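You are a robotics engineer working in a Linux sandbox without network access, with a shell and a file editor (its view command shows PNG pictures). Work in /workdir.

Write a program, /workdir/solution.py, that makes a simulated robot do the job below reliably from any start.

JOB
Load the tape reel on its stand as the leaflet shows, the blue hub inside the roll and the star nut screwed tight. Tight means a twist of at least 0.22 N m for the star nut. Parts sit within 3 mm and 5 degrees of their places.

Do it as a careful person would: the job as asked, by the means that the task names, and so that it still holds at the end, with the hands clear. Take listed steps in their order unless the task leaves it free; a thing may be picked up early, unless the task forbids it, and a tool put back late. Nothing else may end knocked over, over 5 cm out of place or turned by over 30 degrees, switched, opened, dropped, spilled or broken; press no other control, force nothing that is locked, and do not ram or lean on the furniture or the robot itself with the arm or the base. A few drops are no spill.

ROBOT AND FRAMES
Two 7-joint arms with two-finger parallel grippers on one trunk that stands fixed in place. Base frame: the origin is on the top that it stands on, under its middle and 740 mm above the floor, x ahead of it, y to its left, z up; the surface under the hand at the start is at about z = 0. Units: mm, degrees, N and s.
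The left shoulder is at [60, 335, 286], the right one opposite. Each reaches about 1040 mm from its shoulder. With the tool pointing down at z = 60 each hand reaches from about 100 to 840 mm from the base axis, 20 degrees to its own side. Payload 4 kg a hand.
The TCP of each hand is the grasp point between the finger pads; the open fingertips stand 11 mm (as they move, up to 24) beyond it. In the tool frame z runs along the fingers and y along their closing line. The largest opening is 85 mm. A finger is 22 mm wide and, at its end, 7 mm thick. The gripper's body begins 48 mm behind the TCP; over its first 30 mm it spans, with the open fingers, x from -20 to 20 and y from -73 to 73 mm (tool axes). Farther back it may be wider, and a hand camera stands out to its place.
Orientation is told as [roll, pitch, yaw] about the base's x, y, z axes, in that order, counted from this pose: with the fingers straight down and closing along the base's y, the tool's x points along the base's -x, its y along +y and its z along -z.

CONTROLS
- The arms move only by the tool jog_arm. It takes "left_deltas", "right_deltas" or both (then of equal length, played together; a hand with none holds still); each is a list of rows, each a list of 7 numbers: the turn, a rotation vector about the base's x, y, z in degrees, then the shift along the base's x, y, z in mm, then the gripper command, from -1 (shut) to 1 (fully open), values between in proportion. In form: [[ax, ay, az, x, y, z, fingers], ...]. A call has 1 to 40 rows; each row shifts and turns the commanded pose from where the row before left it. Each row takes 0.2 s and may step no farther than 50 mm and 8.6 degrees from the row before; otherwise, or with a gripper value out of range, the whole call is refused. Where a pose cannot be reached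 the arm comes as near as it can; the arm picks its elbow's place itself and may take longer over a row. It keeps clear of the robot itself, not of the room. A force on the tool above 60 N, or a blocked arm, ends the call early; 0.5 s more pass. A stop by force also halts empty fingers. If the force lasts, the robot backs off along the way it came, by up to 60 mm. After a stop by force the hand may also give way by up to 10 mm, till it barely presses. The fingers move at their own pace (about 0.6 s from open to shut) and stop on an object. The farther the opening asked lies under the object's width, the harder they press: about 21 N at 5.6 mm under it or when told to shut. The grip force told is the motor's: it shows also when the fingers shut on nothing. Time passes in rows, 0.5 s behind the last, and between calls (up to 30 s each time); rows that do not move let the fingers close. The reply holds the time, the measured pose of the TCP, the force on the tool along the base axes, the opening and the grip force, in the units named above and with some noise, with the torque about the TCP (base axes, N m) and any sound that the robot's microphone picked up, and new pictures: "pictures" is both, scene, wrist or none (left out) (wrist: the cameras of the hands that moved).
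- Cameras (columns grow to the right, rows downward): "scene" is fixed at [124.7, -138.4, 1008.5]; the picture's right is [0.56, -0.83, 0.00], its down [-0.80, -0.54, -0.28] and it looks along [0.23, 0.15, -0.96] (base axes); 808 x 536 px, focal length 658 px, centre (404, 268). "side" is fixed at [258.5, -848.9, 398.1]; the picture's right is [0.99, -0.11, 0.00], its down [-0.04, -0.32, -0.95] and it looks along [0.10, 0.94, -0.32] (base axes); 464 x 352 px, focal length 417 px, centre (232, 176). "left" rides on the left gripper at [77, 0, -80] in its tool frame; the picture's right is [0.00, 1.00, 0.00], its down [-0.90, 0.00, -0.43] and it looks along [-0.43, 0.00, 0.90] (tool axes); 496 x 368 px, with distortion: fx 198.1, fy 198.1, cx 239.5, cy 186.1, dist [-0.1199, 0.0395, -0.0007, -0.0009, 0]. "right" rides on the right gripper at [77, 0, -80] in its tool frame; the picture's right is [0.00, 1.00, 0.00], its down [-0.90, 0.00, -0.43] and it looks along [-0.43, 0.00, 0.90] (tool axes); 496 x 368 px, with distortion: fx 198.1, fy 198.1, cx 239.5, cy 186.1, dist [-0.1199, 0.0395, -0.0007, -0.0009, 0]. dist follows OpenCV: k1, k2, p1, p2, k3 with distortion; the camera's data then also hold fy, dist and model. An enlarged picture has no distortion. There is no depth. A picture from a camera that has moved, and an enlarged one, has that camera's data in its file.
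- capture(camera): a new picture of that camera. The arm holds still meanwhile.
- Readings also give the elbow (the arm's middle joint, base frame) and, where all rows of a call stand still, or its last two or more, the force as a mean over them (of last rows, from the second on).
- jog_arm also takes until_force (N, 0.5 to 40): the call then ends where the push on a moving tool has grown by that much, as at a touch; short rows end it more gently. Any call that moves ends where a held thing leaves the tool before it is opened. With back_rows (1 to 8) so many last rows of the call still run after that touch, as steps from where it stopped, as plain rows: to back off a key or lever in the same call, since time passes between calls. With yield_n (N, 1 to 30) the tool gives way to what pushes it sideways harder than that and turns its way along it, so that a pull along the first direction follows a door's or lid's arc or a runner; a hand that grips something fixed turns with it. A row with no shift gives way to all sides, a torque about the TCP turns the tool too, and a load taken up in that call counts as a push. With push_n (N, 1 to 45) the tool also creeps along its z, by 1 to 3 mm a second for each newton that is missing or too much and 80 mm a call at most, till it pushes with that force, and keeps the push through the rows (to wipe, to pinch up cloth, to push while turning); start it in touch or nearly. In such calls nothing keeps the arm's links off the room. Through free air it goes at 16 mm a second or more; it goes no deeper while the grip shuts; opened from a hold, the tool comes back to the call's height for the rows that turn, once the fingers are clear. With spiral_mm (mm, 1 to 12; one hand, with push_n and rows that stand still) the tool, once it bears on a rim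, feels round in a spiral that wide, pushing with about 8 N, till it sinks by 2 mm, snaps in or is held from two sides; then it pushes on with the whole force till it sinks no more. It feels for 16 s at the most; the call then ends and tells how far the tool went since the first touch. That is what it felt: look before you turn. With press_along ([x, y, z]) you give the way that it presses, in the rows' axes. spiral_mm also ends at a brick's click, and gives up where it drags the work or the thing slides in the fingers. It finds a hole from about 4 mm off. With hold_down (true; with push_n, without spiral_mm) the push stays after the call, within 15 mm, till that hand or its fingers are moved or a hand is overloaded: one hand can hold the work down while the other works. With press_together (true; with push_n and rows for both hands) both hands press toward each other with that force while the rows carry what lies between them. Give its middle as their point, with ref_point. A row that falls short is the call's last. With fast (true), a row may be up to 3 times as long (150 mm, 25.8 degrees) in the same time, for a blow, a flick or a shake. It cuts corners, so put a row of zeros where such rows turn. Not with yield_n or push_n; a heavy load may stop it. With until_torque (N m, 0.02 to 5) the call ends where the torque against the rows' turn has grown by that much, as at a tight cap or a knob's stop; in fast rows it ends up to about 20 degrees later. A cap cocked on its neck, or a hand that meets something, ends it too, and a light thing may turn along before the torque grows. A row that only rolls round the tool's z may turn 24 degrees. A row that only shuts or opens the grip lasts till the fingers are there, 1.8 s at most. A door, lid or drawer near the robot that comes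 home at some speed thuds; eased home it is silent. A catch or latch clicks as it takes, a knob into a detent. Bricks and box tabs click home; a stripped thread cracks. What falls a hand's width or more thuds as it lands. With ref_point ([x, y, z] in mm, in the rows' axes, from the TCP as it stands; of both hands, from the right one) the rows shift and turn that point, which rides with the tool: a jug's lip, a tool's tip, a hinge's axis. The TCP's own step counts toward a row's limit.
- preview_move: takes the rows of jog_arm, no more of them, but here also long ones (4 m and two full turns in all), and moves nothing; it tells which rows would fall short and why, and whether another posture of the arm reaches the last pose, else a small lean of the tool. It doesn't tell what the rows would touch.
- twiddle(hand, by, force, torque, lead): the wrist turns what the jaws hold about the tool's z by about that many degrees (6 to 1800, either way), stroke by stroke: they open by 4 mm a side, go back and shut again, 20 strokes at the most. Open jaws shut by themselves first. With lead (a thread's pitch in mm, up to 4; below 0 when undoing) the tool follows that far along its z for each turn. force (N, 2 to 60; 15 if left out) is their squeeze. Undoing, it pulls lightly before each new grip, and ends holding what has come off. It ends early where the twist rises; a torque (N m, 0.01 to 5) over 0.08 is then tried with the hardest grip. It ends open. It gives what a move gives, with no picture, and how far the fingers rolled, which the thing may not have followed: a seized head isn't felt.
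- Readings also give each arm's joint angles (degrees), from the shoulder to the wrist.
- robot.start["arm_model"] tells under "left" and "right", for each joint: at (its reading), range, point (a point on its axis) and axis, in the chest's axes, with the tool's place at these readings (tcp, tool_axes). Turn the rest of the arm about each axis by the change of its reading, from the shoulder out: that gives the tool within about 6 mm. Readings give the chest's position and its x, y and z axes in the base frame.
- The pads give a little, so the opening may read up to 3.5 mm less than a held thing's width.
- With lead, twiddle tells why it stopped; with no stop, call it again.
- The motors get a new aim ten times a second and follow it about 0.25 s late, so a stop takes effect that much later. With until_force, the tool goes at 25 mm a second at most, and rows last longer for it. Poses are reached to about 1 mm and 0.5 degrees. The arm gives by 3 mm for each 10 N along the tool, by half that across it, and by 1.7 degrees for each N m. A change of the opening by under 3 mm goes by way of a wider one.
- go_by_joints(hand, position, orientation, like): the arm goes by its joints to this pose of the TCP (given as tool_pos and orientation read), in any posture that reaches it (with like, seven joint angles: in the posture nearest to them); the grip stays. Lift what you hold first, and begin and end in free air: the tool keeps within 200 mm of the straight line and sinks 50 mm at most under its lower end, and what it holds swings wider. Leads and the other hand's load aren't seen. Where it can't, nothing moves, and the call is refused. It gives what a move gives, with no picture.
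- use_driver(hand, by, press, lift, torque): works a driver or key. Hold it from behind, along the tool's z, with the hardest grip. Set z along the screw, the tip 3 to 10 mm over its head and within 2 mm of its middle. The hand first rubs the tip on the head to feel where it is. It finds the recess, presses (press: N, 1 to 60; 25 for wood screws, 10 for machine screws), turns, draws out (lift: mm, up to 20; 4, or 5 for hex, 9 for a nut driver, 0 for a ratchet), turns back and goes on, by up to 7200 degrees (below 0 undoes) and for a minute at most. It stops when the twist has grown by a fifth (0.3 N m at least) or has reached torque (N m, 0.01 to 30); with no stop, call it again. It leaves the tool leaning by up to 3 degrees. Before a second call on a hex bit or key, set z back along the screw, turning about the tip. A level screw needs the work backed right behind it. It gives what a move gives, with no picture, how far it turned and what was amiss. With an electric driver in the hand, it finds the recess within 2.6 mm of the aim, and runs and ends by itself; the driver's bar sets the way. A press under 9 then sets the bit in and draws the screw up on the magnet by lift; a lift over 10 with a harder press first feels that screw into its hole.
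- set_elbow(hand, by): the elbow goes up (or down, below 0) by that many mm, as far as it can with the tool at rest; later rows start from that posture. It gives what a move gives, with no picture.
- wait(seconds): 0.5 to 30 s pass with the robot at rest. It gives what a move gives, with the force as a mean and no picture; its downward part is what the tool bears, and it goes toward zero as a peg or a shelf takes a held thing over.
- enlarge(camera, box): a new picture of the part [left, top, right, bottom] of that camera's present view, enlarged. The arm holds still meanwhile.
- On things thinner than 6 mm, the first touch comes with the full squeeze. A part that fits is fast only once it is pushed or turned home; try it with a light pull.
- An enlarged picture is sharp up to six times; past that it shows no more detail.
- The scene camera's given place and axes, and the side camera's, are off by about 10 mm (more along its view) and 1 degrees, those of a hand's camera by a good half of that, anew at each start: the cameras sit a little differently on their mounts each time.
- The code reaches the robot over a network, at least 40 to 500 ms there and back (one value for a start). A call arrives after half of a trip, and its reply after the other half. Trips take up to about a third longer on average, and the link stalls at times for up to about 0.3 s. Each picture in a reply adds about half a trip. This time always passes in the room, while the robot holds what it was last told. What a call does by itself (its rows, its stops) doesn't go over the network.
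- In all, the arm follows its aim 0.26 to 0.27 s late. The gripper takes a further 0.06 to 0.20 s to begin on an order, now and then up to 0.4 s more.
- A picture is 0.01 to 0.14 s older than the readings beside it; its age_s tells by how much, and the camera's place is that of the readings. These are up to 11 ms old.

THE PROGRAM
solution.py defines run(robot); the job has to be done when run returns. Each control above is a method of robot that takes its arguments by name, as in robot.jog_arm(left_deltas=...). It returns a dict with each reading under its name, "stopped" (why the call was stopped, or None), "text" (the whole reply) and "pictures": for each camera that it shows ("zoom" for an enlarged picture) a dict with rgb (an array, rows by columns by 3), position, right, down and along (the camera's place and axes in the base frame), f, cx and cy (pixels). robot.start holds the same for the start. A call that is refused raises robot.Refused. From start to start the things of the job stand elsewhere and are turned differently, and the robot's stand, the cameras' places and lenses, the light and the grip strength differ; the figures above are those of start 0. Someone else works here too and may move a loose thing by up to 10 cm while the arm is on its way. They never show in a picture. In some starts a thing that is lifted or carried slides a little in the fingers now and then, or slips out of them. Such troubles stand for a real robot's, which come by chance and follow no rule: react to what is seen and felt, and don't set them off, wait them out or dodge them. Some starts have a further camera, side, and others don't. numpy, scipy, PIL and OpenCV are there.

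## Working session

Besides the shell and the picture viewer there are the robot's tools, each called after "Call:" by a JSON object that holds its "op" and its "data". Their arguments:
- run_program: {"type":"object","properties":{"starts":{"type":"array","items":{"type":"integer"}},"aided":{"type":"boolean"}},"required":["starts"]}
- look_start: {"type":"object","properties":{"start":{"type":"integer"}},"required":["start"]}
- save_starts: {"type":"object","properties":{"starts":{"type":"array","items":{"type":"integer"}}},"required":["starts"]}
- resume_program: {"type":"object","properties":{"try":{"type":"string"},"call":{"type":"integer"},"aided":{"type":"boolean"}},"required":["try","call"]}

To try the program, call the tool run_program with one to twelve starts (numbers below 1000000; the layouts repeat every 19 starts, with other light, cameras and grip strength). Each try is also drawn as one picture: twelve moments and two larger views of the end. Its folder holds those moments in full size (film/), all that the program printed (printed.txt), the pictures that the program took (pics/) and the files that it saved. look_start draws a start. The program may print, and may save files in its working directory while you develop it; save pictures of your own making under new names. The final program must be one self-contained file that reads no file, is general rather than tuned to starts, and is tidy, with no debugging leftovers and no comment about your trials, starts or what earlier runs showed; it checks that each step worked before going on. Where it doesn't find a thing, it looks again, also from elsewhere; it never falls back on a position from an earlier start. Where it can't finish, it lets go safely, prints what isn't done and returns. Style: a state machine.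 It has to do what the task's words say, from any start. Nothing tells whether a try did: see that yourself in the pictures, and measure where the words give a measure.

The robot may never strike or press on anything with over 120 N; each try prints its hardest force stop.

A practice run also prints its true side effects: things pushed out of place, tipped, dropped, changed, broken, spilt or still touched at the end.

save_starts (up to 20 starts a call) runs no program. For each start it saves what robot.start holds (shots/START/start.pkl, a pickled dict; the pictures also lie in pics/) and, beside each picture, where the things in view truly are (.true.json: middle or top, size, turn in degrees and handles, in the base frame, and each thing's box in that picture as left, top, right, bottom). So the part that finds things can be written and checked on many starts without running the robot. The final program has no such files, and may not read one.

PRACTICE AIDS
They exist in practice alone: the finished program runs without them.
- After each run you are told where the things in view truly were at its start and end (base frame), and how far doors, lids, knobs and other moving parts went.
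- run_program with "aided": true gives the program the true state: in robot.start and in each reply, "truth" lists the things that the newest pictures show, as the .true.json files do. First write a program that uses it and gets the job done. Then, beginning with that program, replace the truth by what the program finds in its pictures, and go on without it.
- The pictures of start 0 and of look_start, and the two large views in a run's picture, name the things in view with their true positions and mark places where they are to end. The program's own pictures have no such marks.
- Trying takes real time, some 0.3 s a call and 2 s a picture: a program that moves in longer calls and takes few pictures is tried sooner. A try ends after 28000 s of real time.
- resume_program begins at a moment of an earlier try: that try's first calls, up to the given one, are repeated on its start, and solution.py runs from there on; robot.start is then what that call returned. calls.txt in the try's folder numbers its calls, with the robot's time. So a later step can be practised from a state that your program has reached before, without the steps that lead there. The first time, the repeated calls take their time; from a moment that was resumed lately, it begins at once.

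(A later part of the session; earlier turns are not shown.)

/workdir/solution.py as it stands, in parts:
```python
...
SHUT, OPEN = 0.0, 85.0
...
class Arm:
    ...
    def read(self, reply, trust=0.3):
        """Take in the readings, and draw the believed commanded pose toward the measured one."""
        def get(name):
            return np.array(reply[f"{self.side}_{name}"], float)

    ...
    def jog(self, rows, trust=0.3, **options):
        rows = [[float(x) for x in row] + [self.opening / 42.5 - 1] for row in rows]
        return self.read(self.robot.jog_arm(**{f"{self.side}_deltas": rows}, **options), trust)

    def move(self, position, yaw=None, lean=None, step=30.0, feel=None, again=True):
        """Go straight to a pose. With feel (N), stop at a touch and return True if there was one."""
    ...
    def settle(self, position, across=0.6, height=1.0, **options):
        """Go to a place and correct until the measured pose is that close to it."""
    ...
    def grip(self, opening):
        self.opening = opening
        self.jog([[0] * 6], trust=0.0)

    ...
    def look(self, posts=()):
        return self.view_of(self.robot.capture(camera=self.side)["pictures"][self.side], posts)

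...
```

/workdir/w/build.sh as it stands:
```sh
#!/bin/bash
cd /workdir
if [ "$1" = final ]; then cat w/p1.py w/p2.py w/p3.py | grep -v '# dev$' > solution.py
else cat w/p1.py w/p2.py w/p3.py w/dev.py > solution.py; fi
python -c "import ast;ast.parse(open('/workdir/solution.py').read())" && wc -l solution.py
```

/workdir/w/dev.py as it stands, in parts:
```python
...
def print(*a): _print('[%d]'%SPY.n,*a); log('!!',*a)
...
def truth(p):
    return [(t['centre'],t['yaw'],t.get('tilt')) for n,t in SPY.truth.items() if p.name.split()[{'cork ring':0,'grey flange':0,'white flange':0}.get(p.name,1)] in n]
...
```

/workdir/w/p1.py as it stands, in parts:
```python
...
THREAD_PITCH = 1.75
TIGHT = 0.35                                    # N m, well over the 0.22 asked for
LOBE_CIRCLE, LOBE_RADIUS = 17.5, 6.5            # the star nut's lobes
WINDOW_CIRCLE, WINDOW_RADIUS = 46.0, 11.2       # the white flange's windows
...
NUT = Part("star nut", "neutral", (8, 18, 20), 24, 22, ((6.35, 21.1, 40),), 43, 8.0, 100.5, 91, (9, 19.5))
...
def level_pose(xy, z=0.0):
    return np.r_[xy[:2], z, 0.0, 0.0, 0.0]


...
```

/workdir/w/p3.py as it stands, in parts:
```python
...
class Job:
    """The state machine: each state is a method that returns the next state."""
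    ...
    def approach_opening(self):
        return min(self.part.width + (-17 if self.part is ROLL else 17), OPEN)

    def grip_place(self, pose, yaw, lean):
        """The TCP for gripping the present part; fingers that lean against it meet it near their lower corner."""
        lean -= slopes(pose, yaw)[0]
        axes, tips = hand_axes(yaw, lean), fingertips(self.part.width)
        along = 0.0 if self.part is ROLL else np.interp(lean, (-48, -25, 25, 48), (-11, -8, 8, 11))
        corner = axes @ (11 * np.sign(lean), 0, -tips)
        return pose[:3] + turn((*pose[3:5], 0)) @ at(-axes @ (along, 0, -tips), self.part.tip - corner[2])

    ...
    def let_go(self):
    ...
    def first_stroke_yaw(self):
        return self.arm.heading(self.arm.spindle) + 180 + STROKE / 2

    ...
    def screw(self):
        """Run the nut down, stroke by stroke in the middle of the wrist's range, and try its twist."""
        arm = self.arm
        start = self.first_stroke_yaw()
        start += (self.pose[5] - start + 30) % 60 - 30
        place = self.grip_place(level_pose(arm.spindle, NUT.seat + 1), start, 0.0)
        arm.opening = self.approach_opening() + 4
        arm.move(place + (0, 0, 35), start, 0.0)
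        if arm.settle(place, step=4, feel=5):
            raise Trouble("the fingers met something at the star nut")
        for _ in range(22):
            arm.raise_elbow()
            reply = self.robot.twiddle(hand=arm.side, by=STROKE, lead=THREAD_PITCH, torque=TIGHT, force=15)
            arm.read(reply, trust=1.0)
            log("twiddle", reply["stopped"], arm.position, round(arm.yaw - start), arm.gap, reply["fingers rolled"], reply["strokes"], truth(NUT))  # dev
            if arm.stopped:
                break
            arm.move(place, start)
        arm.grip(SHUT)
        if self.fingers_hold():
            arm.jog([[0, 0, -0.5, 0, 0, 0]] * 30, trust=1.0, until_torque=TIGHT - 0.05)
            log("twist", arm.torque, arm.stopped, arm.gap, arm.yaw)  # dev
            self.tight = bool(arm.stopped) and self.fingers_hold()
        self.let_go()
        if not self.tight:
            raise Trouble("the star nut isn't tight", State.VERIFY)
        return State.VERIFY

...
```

```bash
cd /workdir && cat > w/m_strip.py <<'EOF'
import numpy as np
def run(robot):
    s=robot.start
    side='left' if s['left_tool_pos'][2]<s['right_tool_pos'][2] else 'right'
    def nut():
        o=robot.capture(camera=side)
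        return [(t['yaw'],t['centre'][2]) for t in o.get('truth') or [] if 'nut' in t['name']][0]
    print(side,nut())
    for q in (0.35,0.45,0.5,0.55,0.6,0.7,0.85,1.0,1.3,1.7):
        o=robot.twiddle(hand=side,by=90,lead=1.75,torque=q,force=15)
        print(q,nut(),o['stopped'],o['fingers rolled'],o['strokes'],o[side+'_orientation'],[ (k,v) for k,v in o.items() if 'sound' in k or 'heard' in k], 'crack' in o['text'])
        if 'crack' in o['text']: break
    print(o['text'][:60],[k for k in o if not k.startswith(('left','right'))])
EOF
cp w/m_strip.py solution.py
```

```text
(no output)
```

Call:
{"op": "resume_program", "data": {"try": "runs/041_start137", "call": 284, "aided": true}}

```text
start 137: the program ran to its end; ended at 755 s after 21 calls; force stops 0; side effects: none; picture: runs/046_start137/film.png
truly, at the start (base frame, mm): cork brake ring middle [276.0, 242.0, 5.0], turned 146.0 degrees; grey flange middle [361.0, 387.0, 8.0], turned -94.0 degrees; fresh tape roll middle [410.0, 228.0, 10.0], turned -91.0 degrees; blue core hub middle [186.0, 89.0, 17.0], turned -152.0 degrees; white flange middle [574.0, -203.0, 8.0], turned 132.0 degrees; thrust collar middle [445.0, -49.0, 6.0], turned 104.0 degrees; star nut middle [414.0, 62.0, 11.0], turned -19.0 degrees; leaflet middle [632.0, 155.0, 133.0], turned -81.0 degrees
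truly, at the end (base frame, mm): grey flange middle [332.0, 90.0, 48.0], turned -95.0 degrees; fresh tape roll middle [332.0, 90.0, 53.0], turned -91.0 degrees; blue core hub middle [332.0, 90.0, 60.0], turned -147.0 degrees; white flange middle [333.0, 90.0, 71.0], turned 132.0 degrees; thrust collar middle [332.0, 90.0, 85.0], turned 104.0 degrees; star nut middle [332.0, 90.0, 101.0], turned 13.0 degrees; leaflet middle [632.0, 155.0, 133.0], turned -81.0 degrees
right (98.0, 101.0)
0.35 (93.0, 101.0) the twist at the wrist rose to the torque asked for 1.0 2 [0.2, 0.0, -84.9] [] False
0.45 (83.0, 101.0) the twist at the wrist rose to the torque asked for 1.0 2 [0.2, 0.0, -94.8] [] False
0.5 (77.0, 101.0) the twist at the wrist rose to the torque asked for 1.0 2 [0.1, 0.0, -101.2] [] False
0.55 (73.0, 101.0) the twist at the wrist rose to the torque asked for 1.0 2 [0.0, 0.0, -105.9] [] False
0.6 (69.0, 101.0) the twist at the wrist rose to the torque asked for 1.0 2 [-0.2, 0.0, -109.6] [] False
0.7 (40.0, 101.0) the twist at the wrist rose to the torque asked for 14.0 2 [-0.2, 0.0, -139.2] [] False
0.85 (28.0, 101.0) the twist at the wrist rose to the torque asked for 8.0 2 [-0.3, 0.1, -151.1] [] False
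1.0 (15.0, 101.0) the twist at the wrist rose to the torque asked for 8.0 2 [-0.2, 0.3, -165.3] [] False
1.3 (13.0, 101.0) the twist at the wrist rose to the torque asked for 0.0 2 [0.1, 0.5, -168.1] [] False
1.7 (13.0, 101.0) None 90.0 2 [-0.3, -0.1, 102.4] [] False
time_s: 754.6
left_tool_pos: [254.7, 356.3, 389.4]
left_orie ['stopped', 'text', 'time_s', 'chest position', 'chest axes', 'fingers rolled', 'strokes', 'truth', 'pictures']
```

```bash
cd /workdir && cp w/final_039.py solution.py && cmp solution.py runs/041_start140/solution.py && echo restored
```

```text
restored
```

```bash
cd /workdir && cp w/p1.py w/p1_f.py && cp w/p3.py w/p3_f.py && python - <<'EOF'
a=open('w/p1.py').read()
old="TIGHT = 0.35                                    # N m, well over the 0.22 asked for\n"
assert old in a
a=a.replace(old,"TIGHT, PROOF_TWIST = 0.55, 0.36                 # N m, well over the 0.22 asked for, as a stop may come early\n")
open('w/p1.py','w').write(a)
b=open('w/p3.py').read()
assert "until_torque=TIGHT - 0.05" in b
b=b.replace("until_torque=TIGHT - 0.05","until_torque=PROOF_TWIST")
open('w/p3.py','w').write(b)
EOF
grep -n "TIGHT\|PROOF" w/p?.py | cut -c1-150
cat > w/x_twist.py <<'EOF'

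# experiment: after the job, measure the twist that turns the nut on
_finish=Job.finish
def finish(s):
    if len(s.table.loaded)==7:
        arm=s.arm; start=s.first_stroke_yaw(); start+=(s.pose[5]-start+30)%60-30
        place=s.grip_place(level_pose(arm.spindle,NUT.seat+1),start,0.); arm.opening=s.approach_opening()+4
        arm.move(place+(0,0,35),start,0.); arm.settle(place,step=4,feel=5); arm.grip(SHUT); arm.look(); y0=truth(NUT)[0][1]; out=[]
        for i in range(8):
            o=arm.jog([[0,0,-.5,0,0,0]]*3+[[0]*6]*2,trust=1.); t=arm.torque[2]; arm.look(); out.append('%d:%.2f'%((y0-truth(NUT)[0][1]+180)%360-180,t))
        print('grip',o[arm.side+'_grip_force'],'gap',arm.gap,'turned:twist',*out); s.let_go()
    return _finish(s)
Job.finish=finish
EOF
bash w/build.sh && cat w/x_twist.py >> solution.py
```

```text
w/p1.py:22:TIGHT, PROOF_TWIST = 0.55, 0.36                 # N m, well over the 0.22 asked for, as a stop may come early
w/p3.py:608:            reply = self.robot.twiddle(hand=arm.side, by=STROKE, lead=THREAD_PITCH, torque=TIGHT, force=15)
w/p3.py:616:            arm.jog([[0, 0, -0.5, 0, 0, 0]] * 30, trust=1.0, until_torque=PROOF_TWIST)
1631 solution.py
```

Call:
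{"op": "run_program", "data": {"starts": [140,137,121,135,127,97,133,143], "aided": true}}

```text
start 140: the program ran to its end; ended at 735 s after 347 calls; force stops 0; side effects: none; picture: runs/047_start140/film.png
truly, at the start (base frame, mm): cork brake ring middle [465.0, 214.0, 5.0], turned -2.0 degrees; grey flange middle [420.0, 380.0, 8.0], turned 26.0 degrees; fresh tape roll middle [447.0, -7.0, 10.0], turned 81.0 degrees; blue core hub middle [230.0, 192.0, 17.0], turned -118.0 degrees; white flange middle [306.0, -226.0, 8.0], turned 16.0 degrees; thrust collar middle [196.0, -33.0, 6.0], turned -146.0 degrees; star nut middle [211.0, 76.0, 11.0], turned -17.0 degrees; leaflet middle [654.0, 117.0, 133.0], turned -90.0 degrees
truly, at the end (base frame, mm): cork brake ring middle [332.0, 90.0, 35.0], turned -4.0 degrees; grey flange middle [332.0, 90.0, 48.0], turned 22.0 degrees; fresh tape roll middle [332.0, 90.0, 53.0], turned 81.0 degrees; blue core hub middle [332.0, 90.0, 60.0], turned -116.0 degrees; white flange middle [332.0, 90.0, 71.0], turned 15.0 degrees; thrust collar middle [332.0, 90.0, 85.0], turned -150.0 degrees; star nut middle [332.0, 90.0, 101.0], turned -110.0 degrees
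[50] carry: the left arm was stopped: stopped in row 6 (left hand): the held thing left the tool; the commanded pose is now the measured one
[99] carry: the left arm was stopped: stopped in row 8 (left hand): the held thing left the tool; the commanded pose is now the measured one
[340] grip 25.3 gap 43.9 turned:twist 1:0.45 2:0.42 4:0.45 5:0.48 6:0.44 8:0.48 9:0.49 10:0.58
[347] The reel is loaded and the star nut is tight.

start 137: the program ran to its end; ended at 650 s after 311 calls; force stops 0; side effects: none; picture: runs/047_start137/film.png
truly, at the start (base frame, mm): cork brake ring middle [276.0, 242.0, 5.0], turned 146.0 degrees; grey flange middle [361.0, 387.0, 8.0], turned -94.0 degrees; fresh tape roll middle [410.0, 228.0, 10.0], turned -91.0 degrees; blue core hub middle [186.0, 89.0, 17.0], turned -152.0 degrees; white flange middle [574.0, -203.0, 8.0], turned 132.0 degrees; thrust collar middle [445.0, -49.0, 6.0], turned 104.0 degrees; star nut middle [414.0, 62.0, 11.0], turned -19.0 degrees; leaflet middle [632.0, 155.0, 133.0], turned -81.0 degrees
truly, at the end (base frame, mm): cork brake ring middle [332.0, 90.0, 35.0], turned 145.0 degrees; grey flange middle [332.0, 90.0, 48.0], turned -94.0 degrees; fresh tape roll middle [332.0, 90.0, 53.0], turned -92.0 degrees; blue core hub middle [332.0, 90.0, 60.0], turned -152.0 degrees; white flange middle [332.0, 90.0, 71.0], turned 132.0 degrees; thrust collar middle [332.0, 90.0, 85.0], turned 101.0 degrees; star nut middle [332.0, 90.0, 101.0], turned 55.0 degrees
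[304] grip 43.6 gap 43.7 turned:twist 1:0.49 2:0.27 3:0.50 5:-0.11 6:0.83 7:-0.12 9:-0.05 10:-0.01
[311] The reel is loaded and the star nut is tight.

start 121: the program ran to its end; ended at 713 s after 328 calls; force stops 0; side effects: none; picture: runs/047_start121/film.png
truly, at the start (base frame, mm): cork brake ring middle [465.0, 214.0, 5.0], turned -2.0 degrees; grey flange middle [420.0, 380.0, 8.0], turned 26.0 degrees; fresh tape roll middle [447.0, -7.0, 10.0], turned 81.0 degrees; blue core hub middle [230.0, 192.0, 17.0], turned -118.0 degrees; white flange middle [307.0, -226.0, 8.0], turned 16.0 degrees; thrust collar middle [196.0, -33.0, 6.0], turned -146.0 degrees; star nut middle [211.0, 76.0, 11.0], turned -17.0 degrees; leaflet middle [654.0, 117.0, 133.0], turned -89.0 degrees
truly, at the end (base frame, mm): cork brake ring middle [332.0, 90.0, 35.0], turned -1.0 degrees; grey flange middle [332.0, 90.0, 48.0], turned 26.0 degrees; fresh tape roll middle [332.0, 90.0, 53.0], turned 80.0 degrees; blue core hub middle [332.0, 90.0, 60.0], turned -118.0 degrees; white flange middle [332.0, 90.0, 71.0], turned 12.0 degrees; thrust collar middle [332.0, 90.0, 85.0], turned -149.0 degrees; star nut middle [332.0, 90.0, 101.0], turned -116.0 degrees
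[188] carry: the right arm was stopped: stopped in row 3 (right hand): the held thing left the tool; the commanded pose is now the measured one
[321] grip 42.2 gap 43.4 turned:twist 1:0.30 2:0.31 3:0.42 5:0.21 6:0.27 8:0.25 9:0.50 11:0.19
[328] The reel is loaded and the star nut is tight.

start 135: the program ran to its end; ended at 742 s after 335 calls; force stops 0; side effects: none; picture: runs/047_start135/film.png
truly, at the start (base frame, mm): cork brake ring middle [311.0, -79.0, 5.0], turned -166.0 degrees; grey flange middle [165.0, -100.0, 8.0], turned 161.0 degrees; fresh tape roll middle [234.0, 86.0, 10.0], turned 157.0 degrees; blue core hub middle [694.0, 107.0, 17.0], turned 117.0 degrees; white flange middle [813.0, -134.0, 8.0], turned 177.0 degrees; thrust collar middle [634.0, -31.0, 6.0], turned -51.0 degrees; star nut middle [410.0, 76.0, 11.0], turned 49.0 degrees; leaflet middle [455.0, 311.0, 133.0], turned 5.0 degrees
truly, at the end (base frame, mm): cork brake ring middle [460.0, -18.0, 35.0], turned -166.0 degrees; grey flange middle [460.0, -18.0, 48.0], turned 161.0 degrees; fresh tape roll middle [460.0, -18.0, 53.0], turned 157.0 degrees; blue core hub middle [460.0, -18.0, 60.0], turned 115.0 degrees; white flange middle [461.0, -19.0, 71.0], turned 177.0 degrees; thrust collar middle [460.0, -18.0, 85.0], turned -55.0 degrees; star nut middle [460.0, -18.0, 101.0], turned -10.0 degrees; leaflet middle [455.0, 311.0, 133.0], turned 5.0 degrees
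[328] grip 21.3 gap 44.2 turned:twist 0:0.38 1:0.44 3:0.53 4:0.36 5:0.45 7:0.58 7:0.49 8:0.52
[335] The reel is loaded and the star nut is tight.

start 127: the program ran to its end; ended at 918 s after 399 calls; force stops 0; side effects: none; picture: runs/047_start127/film.png
truly, at the start (base frame, mm): cork brake ring middle [237.0, 26.0, 5.0], turned 84.0 degrees; grey flange middle [188.0, 293.0, 8.0], turned -89.0 degrees; fresh tape roll middle [408.0, 276.0, 10.0], turned 179.0 degrees; blue core hub middle [344.0, -51.0, 17.0], turned 88.0 degrees; white flange middle [300.0, -219.0, 8.0], turned -131.0 degrees; thrust collar middle [474.0, 90.0, 6.0], turned -161.0 degrees; star nut middle [191.0, 113.0, 11.0], turned -164.0 degrees; leaflet middle [643.0, 199.0, 133.0], turned -82.0 degrees
truly, at the end (base frame, mm): cork brake ring middle [332.0, 90.0, 35.0], turned 83.0 degrees; grey flange middle [332.0, 90.0, 48.0], turned -90.0 degrees; fresh tape roll middle [332.0, 90.0, 53.0], turned 178.0 degrees; blue core hub middle [332.0, 90.0, 60.0], turned 85.0 degrees; white flange middle [332.0, 90.0, 71.0], turned -132.0 degrees; thrust collar middle [332.0, 90.0, 85.0], turned -156.0 degrees; star nut middle [332.0, 90.0, 101.0], turned 147.0 degrees
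[84] set_down: the left arm was stopped: stopped in row 10 (left hand): the held thing left the tool; the commanded pose is now the measured one
[163] carry: the blue hub is no longer between the fingers
[242] carry: the right arm was stopped: stopped in row 2 (right hand): the held thing left the tool; the commanded pose is now the measured one
[392] grip 31.6 gap 43.4 turned:twist 1:0.46 3:0.36 4:0.54 5:0.22 7:0.49 8:0.65 9:0.20 11:0.64
[399] The reel is loaded and the star nut is tight.

start 97: the program ran to its end; ended at 819 s after 360 calls; force stops 0; side effects: none; picture: runs/047_start97/film.png
truly, at the start (base frame, mm): cork brake ring middle [311.0, -79.0, 5.0], turned -166.0 degrees; grey flange middle [165.0, -100.0, 8.0], turned 161.0 degrees; fresh tape roll middle [234.0, 86.0, 10.0], turned 157.0 degrees; blue core hub middle [694.0, 107.0, 17.0], turned 117.0 degrees; white flange middle [813.0, -134.0, 8.0], turned 177.0 degrees; thrust collar middle [634.0, -31.0, 6.0], turned -51.0 degrees; star nut middle [410.0, 76.0, 11.0], turned 49.0 degrees; leaflet middle [455.0, 311.0, 133.0], turned 5.0 degrees
truly, at the end (base frame, mm): cork brake ring middle [460.0, -18.0, 35.0], turned -166.0 degrees; grey flange middle [460.0, -18.0, 48.0], turned 161.0 degrees; fresh tape roll middle [460.0, -18.0, 53.0], turned 156.0 degrees; blue core hub middle [460.0, -18.0, 60.0], turned 117.0 degrees; white flange middle [460.0, -18.0, 71.0], turned 176.0 degrees; thrust collar middle [460.0, -19.0, 85.0], turned -54.0 degrees; star nut middle [460.0, -18.0, 101.0], turned -18.0 degrees; leaflet middle [455.0, 311.0, 133.0], turned 5.0 degrees
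[113] grasp: the tape roll is no longer where it was
[353] grip 29.2 gap 44.0 turned:twist 0:0.36 1:0.44 3:0.28 4:0.27 5:0.41 7:0.79 8:0.20 9:0.24
[360] The reel is loaded and the star nut is tight.

start 133: the program ran to its end; ended at 687 s after 304 calls; force stops 0; side effects: none; picture: runs/047_start133/film.png
truly, at the start (base frame, mm): cork brake ring middle [434.0, 265.0, 5.0], turned 2.0 degrees; grey flange middle [141.0, 116.0, 8.0], turned 73.0 degrees; fresh tape roll middle [445.0, 114.0, 10.0], turned 163.0 degrees; blue core hub middle [428.0, -30.0, 17.0], turned -91.0 degrees; white flange middle [331.0, -289.0, 8.0], turned -20.0 degrees; thrust collar middle [220.0, -46.0, 6.0], turned 100.0 degrees; star nut middle [485.0, -113.0, 11.0], turned -89.0 degrees; leaflet middle [658.0, -108.0, 133.0], turned -87.0 degrees
truly, at the end (base frame, mm): cork brake ring middle [332.0, -110.0, 35.0], turned 4.0 degrees; grey flange middle [332.0, -110.0, 48.0], turned 72.0 degrees; fresh tape roll middle [332.0, -110.0, 53.0], turned 162.0 degrees; blue core hub middle [332.0, -110.0, 60.0], turned -91.0 degrees; white flange middle [332.0, -111.0, 71.0], turned -20.0 degrees; thrust collar middle [332.0, -110.0, 85.0], turned 96.0 degrees; star nut middle [332.0, -110.0, 101.0], turned -73.0 degrees
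[297] grip 24.8 gap 43.2 turned:twist 1:0.35 1:0.45 3:0.64 4:0.37 6:0.35 7:0.51 8:0.53 10:0.55
[304] The reel is loaded and the star nut is tight.

start 143: the program ran to its end; ended at 665 s after 324 calls; force stops 0; side effects: none; picture: runs/047_start143/film.png
truly, at the start (base frame, mm): cork brake ring middle [511.0, -98.0, 5.0], turned 98.0 degrees; grey flange middle [713.0, 148.0, 8.0], turned -120.0 degrees; fresh tape roll middle [695.0, -48.0, 10.0], turned 180.0 degrees; blue core hub middle [551.0, 127.0, 17.0], turned 129.0 degrees; white flange middle [241.0, -60.0, 8.0], turned 21.0 degrees; thrust collar middle [398.0, 127.0, 6.0], turned 141.0 degrees; star nut middle [392.0, -25.0, 11.0], turned -24.0 degrees; leaflet middle [500.0, -320.0, 133.0], turned -177.0 degrees
truly, at the end (base frame, mm): cork brake ring middle [540.0, 18.0, 35.0], turned 97.0 degrees; grey flange middle [540.0, 18.0, 48.0], turned -120.0 degrees; fresh tape roll middle [540.0, 17.0, 53.0], turned 179.0 degrees; blue core hub middle [540.0, 18.0, 60.0], turned 131.0 degrees; white flange middle [540.0, 18.0, 71.0], turned 20.0 degrees; thrust collar middle [540.0, 18.0, 85.0], turned 133.0 degrees; star nut middle [540.0, 18.0, 101.0], turned -21.0 degrees; leaflet middle [500.0, -320.0, 133.0], turned -177.0 degrees
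[188] carry: the left arm was stopped: stopped in row 4 (left hand): the held thing left the tool; the commanded pose is now the measured one
[317] grip 26.9 gap 43.8 turned:twist 0:0.31 2:0.46 3:0.42 5:0.53 6:0.44 7:0.50 9:0.54 10:0.65
[324] The reel is loaded and the star nut is tight.
```

```bash
cd /workdir && bash w/build.sh final && cp solution.py w/final_048.py && diff solution.py w/final_039.py; for d in runs/047_start*; do echo $d; grep -h "twist \[\|twiddle the" $d/log.txt | sed 's/the twist at the wrist rose to the torque asked for/ROSE/; s/: the torque grew.*measured one//' | cut -c1-150; done
```

```text
1538 solution.py
22c22
< TIGHT, PROOF_TWIST = 0.55, 0.36                 # N m, well over the 0.22 asked for, as a stop may come early
---
> TIGHT = 0.35                                    # N m, well over the 0.22 asked for
1477c1477
<             arm.jog([[0, 0, -0.5, 0, 0, 0]] * 30, trust=1.0, until_torque=PROOF_TWIST)
---
>             arm.jog([[0, 0, -0.5, 0, 0, 0]] * 30, trust=1.0, until_torque=TIGHT - 0.05)
runs/047_start121
[293 665s] twiddle ROSE [332.26  89.7  121.52] -4 63.5 36.0 2 [([332.0, 90.0, 101.0], -105.0, 0)]
[295 668s] twist [-0.2   0.12  0.14] stopped in row 4 (right hand) 47.0 292.5
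runs/047_start127
[364 860s] twiddle ROSE [331.86  89.91 122.6 ] -40 63.9 54.0 2 [([332.0, 90.0, 101.0], 158.0, 0)]
[366 863s] twist [ 0.03  0.01 -0.01] stopped in row 4 (left hand) 42.9 157.9
runs/047_start133
[269 638s] twiddle ROSE [ 331.56 -109.58  121.28] -42 64.7 71.0 2 [([332.0, -110.0, 101.0], -63.0, 0)]
[271 641s] twist [-0.03  0.    0.04] stopped in row 4 (right hand) 43.6 236.90000000000003
runs/047_start135
[300 694s] twiddle ROSE [460.95 -17.92 123.43] -39 65.1 64.0 2 [([460.0, -18.0, 101.0], -1.0, 0)]
[302 697s] twist [-0.06 -0.02 -0.03] stopped in row 4 (right hand) 43.9 238.6
runs/047_start137
[276 606s] twiddle ROSE [331.24  90.7  122.21] -17 64.1 42.0 2 [([332.0, 90.0, 101.0], 65.0, 0)]
[278 609s] twist [-0.03  0.53 -0.38] stopped in row 3 (right hand) 47.2 281.0
runs/047_start140
[311 687s] twiddle ROSE [331.82  89.54 123.22] -6 64.4 36.0 2 [([332.0, 90.0, 101.0], -100.0, 0)]
[313 690s] twist [ 0.04 -0.16  0.12] stopped in row 4 (right hand) 47.7 290.6
runs/047_start143
[289 622s] twiddle ROSE [539.85  18.69 122.19] -7 63.7 36.0 2 [([540.0, 18.0, 101.0], -11.0, 0)]
[291 625s] twist [-0.04 -0.03 -0.08] stopped in row 4 (left hand) 47.8 199.6
runs/047_start97
[322 762s] twiddle ROSE [460.75 -18.38 122.7 ] -45 64.4 77.0 2 [([460.0, -18.0, 101.0], -9.0, 0)]
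[324 766s] twist [-0.11  0.21  0.03] stopped in row 3 (right hand) 43.4 232.2
```

```bash
cd /workdir && cmp solution.py w/final_048.py && awk 'length>120' solution.py | wc -l; grep -cE 'log\("|keep\(|keep_chart|nudge|truth|pickle|# dev|open\(|Spy|experiment' solution.py; python -m py_compile solution.py && echo compiles
```

```text
0
0
compiles
```

Call:
{"op": "run_program", "data": {"starts": [144,145,146,147,148,149,150,151,152,153,154,155], "aided": false}}

```text
start 144: the program ran to its end; ended at 658 s after 310 calls; force stops 0; side effects: none; picture: runs/048_start144/film.png
truly, at the start (base frame, mm): cork brake ring middle [173.0, 243.0, 5.0], turned 30.0 degrees; grey flange middle [316.0, 420.0, 8.0], turned -103.0 degrees; fresh tape roll middle [422.0, 250.0, 10.0], turned -90.0 degrees; blue core hub middle [221.0, -26.0, 17.0], turned -173.0 degrees; white flange middle [447.0, -217.0, 8.0], turned -132.0 degrees; thrust collar middle [234.0, 125.0, 6.0], turned -36.0 degrees; star nut middle [471.0, 106.0, 11.0], turned -116.0 degrees; leaflet middle [668.0, 119.0, 133.0], turned -86.0 degrees
truly, at the end (base frame, mm): cork brake ring middle [332.0, 90.0, 35.0], turned 31.0 degrees; grey flange middle [332.0, 90.0, 48.0], turned -102.0 degrees; fresh tape roll middle [332.0, 90.0, 53.0], turned -90.0 degrees; blue core hub middle [332.0, 90.0, 60.0], turned -173.0 degrees; white flange middle [332.0, 90.0, 71.0], turned -133.0 degrees; thrust collar middle [332.0, 90.0, 85.0], turned -37.0 degrees; star nut middle [332.0, 90.0, 101.0], turned -154.0 degrees
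The reel is loaded and the star nut is tight.

start 145: the program ran to its end; ended at 791 s after 367 calls; force stops 0; side effects: none; picture: runs/048_start145/film.png
truly, at the start (base frame, mm): cork brake ring middle [440.0, -192.0, 5.0], turned -87.0 degrees; grey flange middle [211.0, -185.0, 8.0], turned -159.0 degrees; fresh tape roll middle [244.0, 66.0, 10.0], turned 13.0 degrees; blue core hub middle [702.0, -13.0, 17.0], turned 71.0 degrees; white flange middle [866.0, -69.0, 8.0], turned -130.0 degrees; thrust collar middle [599.0, -104.0, 6.0], turned -109.0 degrees; star nut middle [378.0, 95.0, 11.0], turned -157.0 degrees; leaflet middle [529.0, 281.0, 133.0], turned -3.0 degrees
truly, at the end (base frame, mm): cork brake ring middle [460.0, -18.0, 35.0], turned -84.0 degrees; grey flange middle [460.0, -18.0, 48.0], turned -157.0 degrees; fresh tape roll middle [460.0, -18.0, 53.0], turned 13.0 degrees; blue core hub middle [460.0, -18.0, 60.0], turned 74.0 degrees; white flange middle [460.0, -18.0, 71.0], turned -128.0 degrees; thrust collar middle [460.0, -18.0, 85.0], turned -110.0 degrees; star nut middle [460.0, -18.0, 101.0], turned -147.0 degrees; leaflet middle [529.0, 281.0, 133.0], turned -3.0 degrees
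carry: the right arm was stopped: stopped in row 8 (right hand): the held thing left the tool; the commanded pose is now the measured one
carry: the left arm was stopped: stopped in row 3 (left hand): the held thing left the tool; the commanded pose is now the measured one
The reel is loaded and the star nut is tight.

start 146: the program ran to its end; ended at 803 s after 353 calls; force stops 0; side effects: none; picture: runs/048_start146/film.png
truly, at the start (base frame, mm): cork brake ring middle [237.0, 26.0, 5.0], turned 84.0 degrees; grey flange middle [188.0, 293.0, 8.0], turned -89.0 degrees; fresh tape roll middle [408.0, 276.0, 10.0], turned 179.0 degrees; blue core hub middle [344.0, -51.0, 17.0], turned 88.0 degrees; white flange middle [300.0, -218.0, 8.0], turned -131.0 degrees; thrust collar middle [474.0, 90.0, 6.0], turned -161.0 degrees; star nut middle [191.0, 113.0, 11.0], turned -164.0 degrees; leaflet middle [643.0, 199.0, 133.0], turned -82.0 degrees
truly, at the end (base frame, mm): cork brake ring middle [332.0, 90.0, 35.0], turned 84.0 degrees; grey flange middle [332.0, 90.0, 48.0], turned -89.0 degrees; fresh tape roll middle [332.0, 90.0, 53.0], turned 179.0 degrees; blue core hub middle [332.0, 90.0, 60.0], turned 88.0 degrees; white flange middle [332.0, 91.0, 71.0], turned -130.0 degrees; thrust collar middle [332.0, 90.0, 85.0], turned -161.0 degrees; star nut middle [332.0, 90.0, 101.0], turned 155.0 degrees
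The reel is loaded and the star nut is tight.

start 147: the program ran to its end; ended at 747 s after 301 calls; force stops 0; side effects: none; picture: runs/048_start147/film.png
truly, at the start (base frame, mm): cork brake ring middle [186.0, 198.0, 5.0], turned 155.0 degrees; grey flange middle [253.0, 439.0, 8.0], turned 0.0 degrees; fresh tape roll middle [451.0, 232.0, 10.0], turned 8.0 degrees; blue core hub middle [399.0, 95.0, 17.0], turned -131.0 degrees; white flange middle [370.0, -172.0, 8.0], turned 26.0 degrees; thrust collar middle [408.0, 425.0, 6.0], turned -138.0 degrees; star nut middle [143.0, 30.0, 11.0], turned 102.0 degrees; leaflet middle [648.0, 248.0, 133.0], turned -95.0 degrees
truly, at the end (base frame, mm): cork brake ring middle [332.0, 190.0, 35.0], turned 151.0 degrees; grey flange middle [332.0, 190.0, 48.0], turned -1.0 degrees; fresh tape roll middle [332.0, 190.0, 53.0], turned 8.0 degrees; blue core hub middle [332.0, 190.0, 60.0], turned -131.0 degrees; white flange middle [333.0, 190.0, 71.0], turned 25.0 degrees; thrust collar middle [332.0, 190.0, 85.0], turned -138.0 degrees; star nut middle [332.0, 190.0, 101.0], turned 170.0 degrees
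The reel is loaded and the star nut is tight.

start 148: the program ran to its end; ended at 695 s after 325 calls; force stops 0; side effects: none; picture: runs/048_start148/film.png
truly, at the start (base frame, mm): cork brake ring middle [451.0, -151.0, 5.0], turned -176.0 degrees; grey flange middle [190.0, -134.0, 8.0], turned 158.0 degrees; fresh tape roll middle [212.0, 83.0, 10.0], turned 128.0 degrees; blue core hub middle [614.0, -2.0, 17.0], turned -86.0 degrees; white flange middle [790.0, -65.0, 8.0], turned -72.0 degrees; thrust collar middle [408.0, 129.0, 6.0], turned 166.0 degrees; star nut middle [693.0, 141.0, 11.0], turned -142.0 degrees; leaflet middle [576.0, 305.0, 133.0], turned 6.0 degrees
truly, at the end (base frame, mm): cork brake ring middle [460.0, -18.0, 35.0], turned -177.0 degrees; grey flange middle [460.0, -18.0, 48.0], turned 159.0 degrees; fresh tape roll middle [460.0, -18.0, 53.0], turned 129.0 degrees; blue core hub middle [460.0, -18.0, 60.0], turned -86.0 degrees; white flange middle [459.0, -18.0, 71.0], turned -71.0 degrees; thrust collar middle [460.0, -18.0, 85.0], turned 165.0 degrees; star nut middle [460.0, -18.0, 101.0], turned -138.0 degrees; leaflet middle [576.0, 305.0, 133.0], turned 6.0 degrees
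The reel is loaded and the star nut is tight.

start 149: the program ran to its end; ended at 657 s after 295 calls; force stops 0; side effects: none; picture: runs/048_start149/film.png
truly, at the start (base frame, mm): cork brake ring middle [442.0, 119.0, 5.0], turned -22.0 degrees; grey flange middle [310.0, -177.0, 8.0], turned -15.0 degrees; fresh tape roll middle [316.0, 25.0, 10.0], turned -12.0 degrees; blue core hub middle [604.0, -35.0, 17.0], turned 61.0 degrees; white flange middle [763.0, 183.0, 8.0], turned -100.0 degrees; thrust collar middle [508.0, -101.0, 6.0], turned 176.0 degrees; star nut middle [705.0, -184.0, 11.0], turned -25.0 degrees; leaflet middle [423.0, 300.0, 133.0], turned 8.0 degrees
truly, at the end (base frame, mm): cork brake ring middle [460.0, -18.0, 35.0], turned -21.0 degrees; grey flange middle [460.0, -18.0, 48.0], turned -16.0 degrees; fresh tape roll middle [460.0, -18.0, 53.0], turned -12.0 degrees; blue core hub middle [460.0, -18.0, 60.0], turned 61.0 degrees; white flange middle [460.0, -18.0, 71.0], turned -100.0 degrees; thrust collar middle [460.0, -18.0, 85.0], turned 176.0 degrees; star nut middle [460.0, -18.0, 101.0], turned -5.0 degrees; leaflet middle [423.0, 300.0, 133.0], turned 8.0 degrees
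The reel is loaded and the star nut is tight.

start 150: the program ran to its end; ended at 713 s after 325 calls; force stops 0; side effects: none; picture: runs/048_start150/film.png
truly, at the start (base frame, mm): cork brake ring middle [318.0, -87.0, 5.0], turned 130.0 degrees; grey flange middle [139.0, -11.0, 8.0], turned -96.0 degrees; fresh tape roll middle [386.0, 86.0, 10.0], turned 167.0 degrees; blue core hub middle [503.0, -165.0, 17.0], turned 77.0 degrees; white flange middle [825.0, -6.0, 8.0], turned -17.0 degrees; thrust collar middle [604.0, -129.0, 6.0], turned 21.0 degrees; star nut middle [695.0, 50.0, 11.0], turned 23.0 degrees; leaflet middle [515.0, 308.0, 133.0], turned -2.0 degrees
truly, at the end (base frame, mm): cork brake ring middle [460.0, -18.0, 35.0], turned 130.0 degrees; grey flange middle [460.0, -18.0, 48.0], turned -96.0 degrees; fresh tape roll middle [460.0, -19.0, 53.0], turned 167.0 degrees; blue core hub middle [460.0, -18.0, 60.0], turned 77.0 degrees; white flange middle [461.0, -18.0, 71.0], turned -17.0 degrees; thrust collar middle [460.0, -18.0, 85.0], turned 21.0 degrees; star nut middle [460.0, -18.0, 101.0], turned 37.0 degrees; leaflet middle [515.0, 308.0, 133.0], turned -2.0 degrees
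The reel is loaded and the star nut is tight.

start 151: the program ran to its end; ended at 713 s after 315 calls; force stops 0; side effects: none; picture: runs/048_start151/film.png
truly, at the start (base frame, mm): cork brake ring middle [567.0, 118.0, 5.0], turned 15.0 degrees; grey flange middle [887.0, 31.0, 8.0], turned 118.0 degrees; fresh tape roll middle [600.0, -91.0, 10.0], turned 178.0 degrees; blue core hub middle [696.0, 27.0, 17.0], turned 171.0 degrees; white flange middle [245.0, 64.0, 8.0], turned -38.0 degrees; thrust collar middle [320.0, -105.0, 6.0], turned 115.0 degrees; star nut middle [475.0, 197.0, 11.0], turned -25.0 degrees; leaflet middle [453.0, -281.0, 133.0], turned -179.0 degrees
truly, at the end (base frame, mm): cork brake ring middle [540.0, 18.0, 35.0], turned 2.0 degrees; grey flange middle [540.0, 18.0, 48.0], turned 118.0 degrees; fresh tape roll middle [540.0, 18.0, 53.0], turned 178.0 degrees; blue core hub middle [540.0, 18.0, 60.0], turned 170.0 degrees; white flange middle [540.0, 18.0, 71.0], turned -38.0 degrees; thrust collar middle [540.0, 18.0, 85.0], turned 114.0 degrees; star nut middle [540.0, 18.0, 101.0], turned -30.0 degrees; leaflet middle [453.0, -281.0, 133.0], turned -179.0 degrees
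The reel is loaded and the star nut is tight.

start 152: the program ran to its end; ended at 702 s after 292 calls; force stops 0; side effects: none; picture: runs/048_start152/film.png
truly, at the start (base frame, mm): cork brake ring middle [434.0, 265.0, 5.0], turned 2.0 degrees; grey flange middle [141.0, 116.0, 8.0], turned 73.0 degrees; fresh tape roll middle [445.0, 114.0, 10.0], turned 163.0 degrees; blue core hub middle [428.0, -29.0, 17.0], turned -91.0 degrees; white flange middle [331.0, -289.0, 8.0], turned -20.0 degrees; thrust collar middle [220.0, -46.0, 6.0], turned 100.0 degrees; star nut middle [485.0, -113.0, 11.0], turned -89.0 degrees; leaflet middle [658.0, -108.0, 133.0], turned -87.0 degrees
truly, at the end (base frame, mm): cork brake ring middle [332.0, -110.0, 35.0], turned -2.0 degrees; grey flange middle [332.0, -110.0, 48.0], turned 72.0 degrees; fresh tape roll middle [332.0, -110.0, 53.0], turned 163.0 degrees; blue core hub middle [332.0, -110.0, 60.0], turned -90.0 degrees; white flange middle [333.0, -110.0, 71.0], turned -20.0 degrees; thrust collar middle [332.0, -110.0, 85.0], turned 99.0 degrees; star nut middle [332.0, -110.0, 101.0], turned -64.0 degrees
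grasp: the cork ring is no longer where it was
The reel is loaded and the star nut is tight.

start 153: the program ran to its end; ended at 683 s after 308 calls; force stops 0; side effects: none; picture: runs/048_start153/film.png
truly, at the start (base frame, mm): cork brake ring middle [305.0, 64.0, 5.0], turned 22.0 degrees; grey flange middle [462.0, 529.0, 8.0], turned -108.0 degrees; fresh tape roll middle [370.0, 344.0, 10.0], turned -115.0 degrees; blue core hub middle [209.0, 383.0, 17.0], turned -179.0 degrees; white flange middle [155.0, -130.0, 8.0], turned -103.0 degrees; thrust collar middle [399.0, 52.0, 6.0], turned 32.0 degrees; star nut middle [362.0, -36.0, 11.0], turned -64.0 degrees; leaflet middle [649.0, 177.0, 133.0], turned -87.0 degrees
truly, at the end (base frame, mm): cork brake ring middle [332.0, 190.0, 35.0], turned 21.0 degrees; grey flange middle [332.0, 190.0, 48.0], turned -109.0 degrees; fresh tape roll middle [332.0, 190.0, 53.0], turned -114.0 degrees; blue core hub middle [332.0, 190.0, 60.0], turned -179.0 degrees; white flange middle [331.0, 190.0, 71.0], turned -102.0 degrees; thrust collar middle [332.0, 190.0, 85.0], turned 31.0 degrees; star nut middle [332.0, 190.0, 101.0], turned -39.0 degrees
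The reel is loaded and the star nut is tight.

start 154: the program ran to its end; ended at 726 s after 313 calls; force stops 0; side effects: none; picture: runs/048_start154/film.png
truly, at the start (base frame, mm): cork brake ring middle [311.0, -79.0, 5.0], turned -166.0 degrees; grey flange middle [165.0, -100.0, 8.0], turned 161.0 degrees; fresh tape roll middle [234.0, 86.0, 10.0], turned 157.0 degrees; blue core hub middle [694.0, 107.0, 17.0], turned 117.0 degrees; white flange middle [813.0, -134.0, 8.0], turned 177.0 degrees; thrust collar middle [634.0, -31.0, 6.0], turned -51.0 degrees; star nut middle [410.0, 76.0, 11.0], turned 49.0 degrees; leaflet middle [455.0, 311.0, 133.0], turned 5.0 degrees
truly, at the end (base frame, mm): cork brake ring middle [460.0, -18.0, 35.0], turned -165.0 degrees; grey flange middle [460.0, -18.0, 48.0], turned 161.0 degrees; fresh tape roll middle [460.0, -18.0, 53.0], turned 157.0 degrees; blue core hub middle [460.0, -18.0, 60.0], turned 117.0 degrees; white flange middle [460.0, -18.0, 71.0], turned 177.0 degrees; thrust collar middle [460.0, -18.0, 85.0], turned -52.0 degrees; star nut middle [460.0, -18.0, 101.0], turned -5.0 degrees; leaflet middle [455.0, 311.0, 133.0], turned 5.0 degrees
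The reel is loaded and the star nut is tight.

start 155: the program ran to its end; ended at 684 s after 300 calls; force stops 0; side effects: none; picture: runs/048_start155/film.png
truly, at the start (base frame, mm): cork brake ring middle [430.0, 129.0, 5.0], turned -133.0 degrees; grey flange middle [248.0, 307.0, 8.0], turned -81.0 degrees; fresh tape roll middle [448.0, 277.0, 10.0], turned -73.0 degrees; blue core hub middle [205.0, -13.0, 17.0], turned -1.0 degrees; white flange middle [296.0, -270.0, 8.0], turned -111.0 degrees; thrust collar middle [210.0, 133.0, 6.0], turned 38.0 degrees; star nut middle [469.0, -86.0, 11.0], turned 3.0 degrees; leaflet middle [659.0, 33.0, 133.0], turned -86.0 degrees
truly, at the end (base frame, mm): cork brake ring middle [332.0, 90.0, 35.0], turned -133.0 degrees; grey flange middle [332.0, 90.0, 48.0], turned -85.0 degrees; fresh tape roll middle [332.0, 90.0, 53.0], turned -73.0 degrees; blue core hub middle [332.0, 90.0, 60.0], turned -1.0 degrees; white flange middle [333.0, 91.0, 71.0], turned -112.0 degrees; thrust collar middle [332.0, 90.0, 85.0], turned 37.0 degrees; star nut middle [332.0, 90.0, 101.0], turned 28.0 degrees
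The reel is loaded and the star nut is tight.
```

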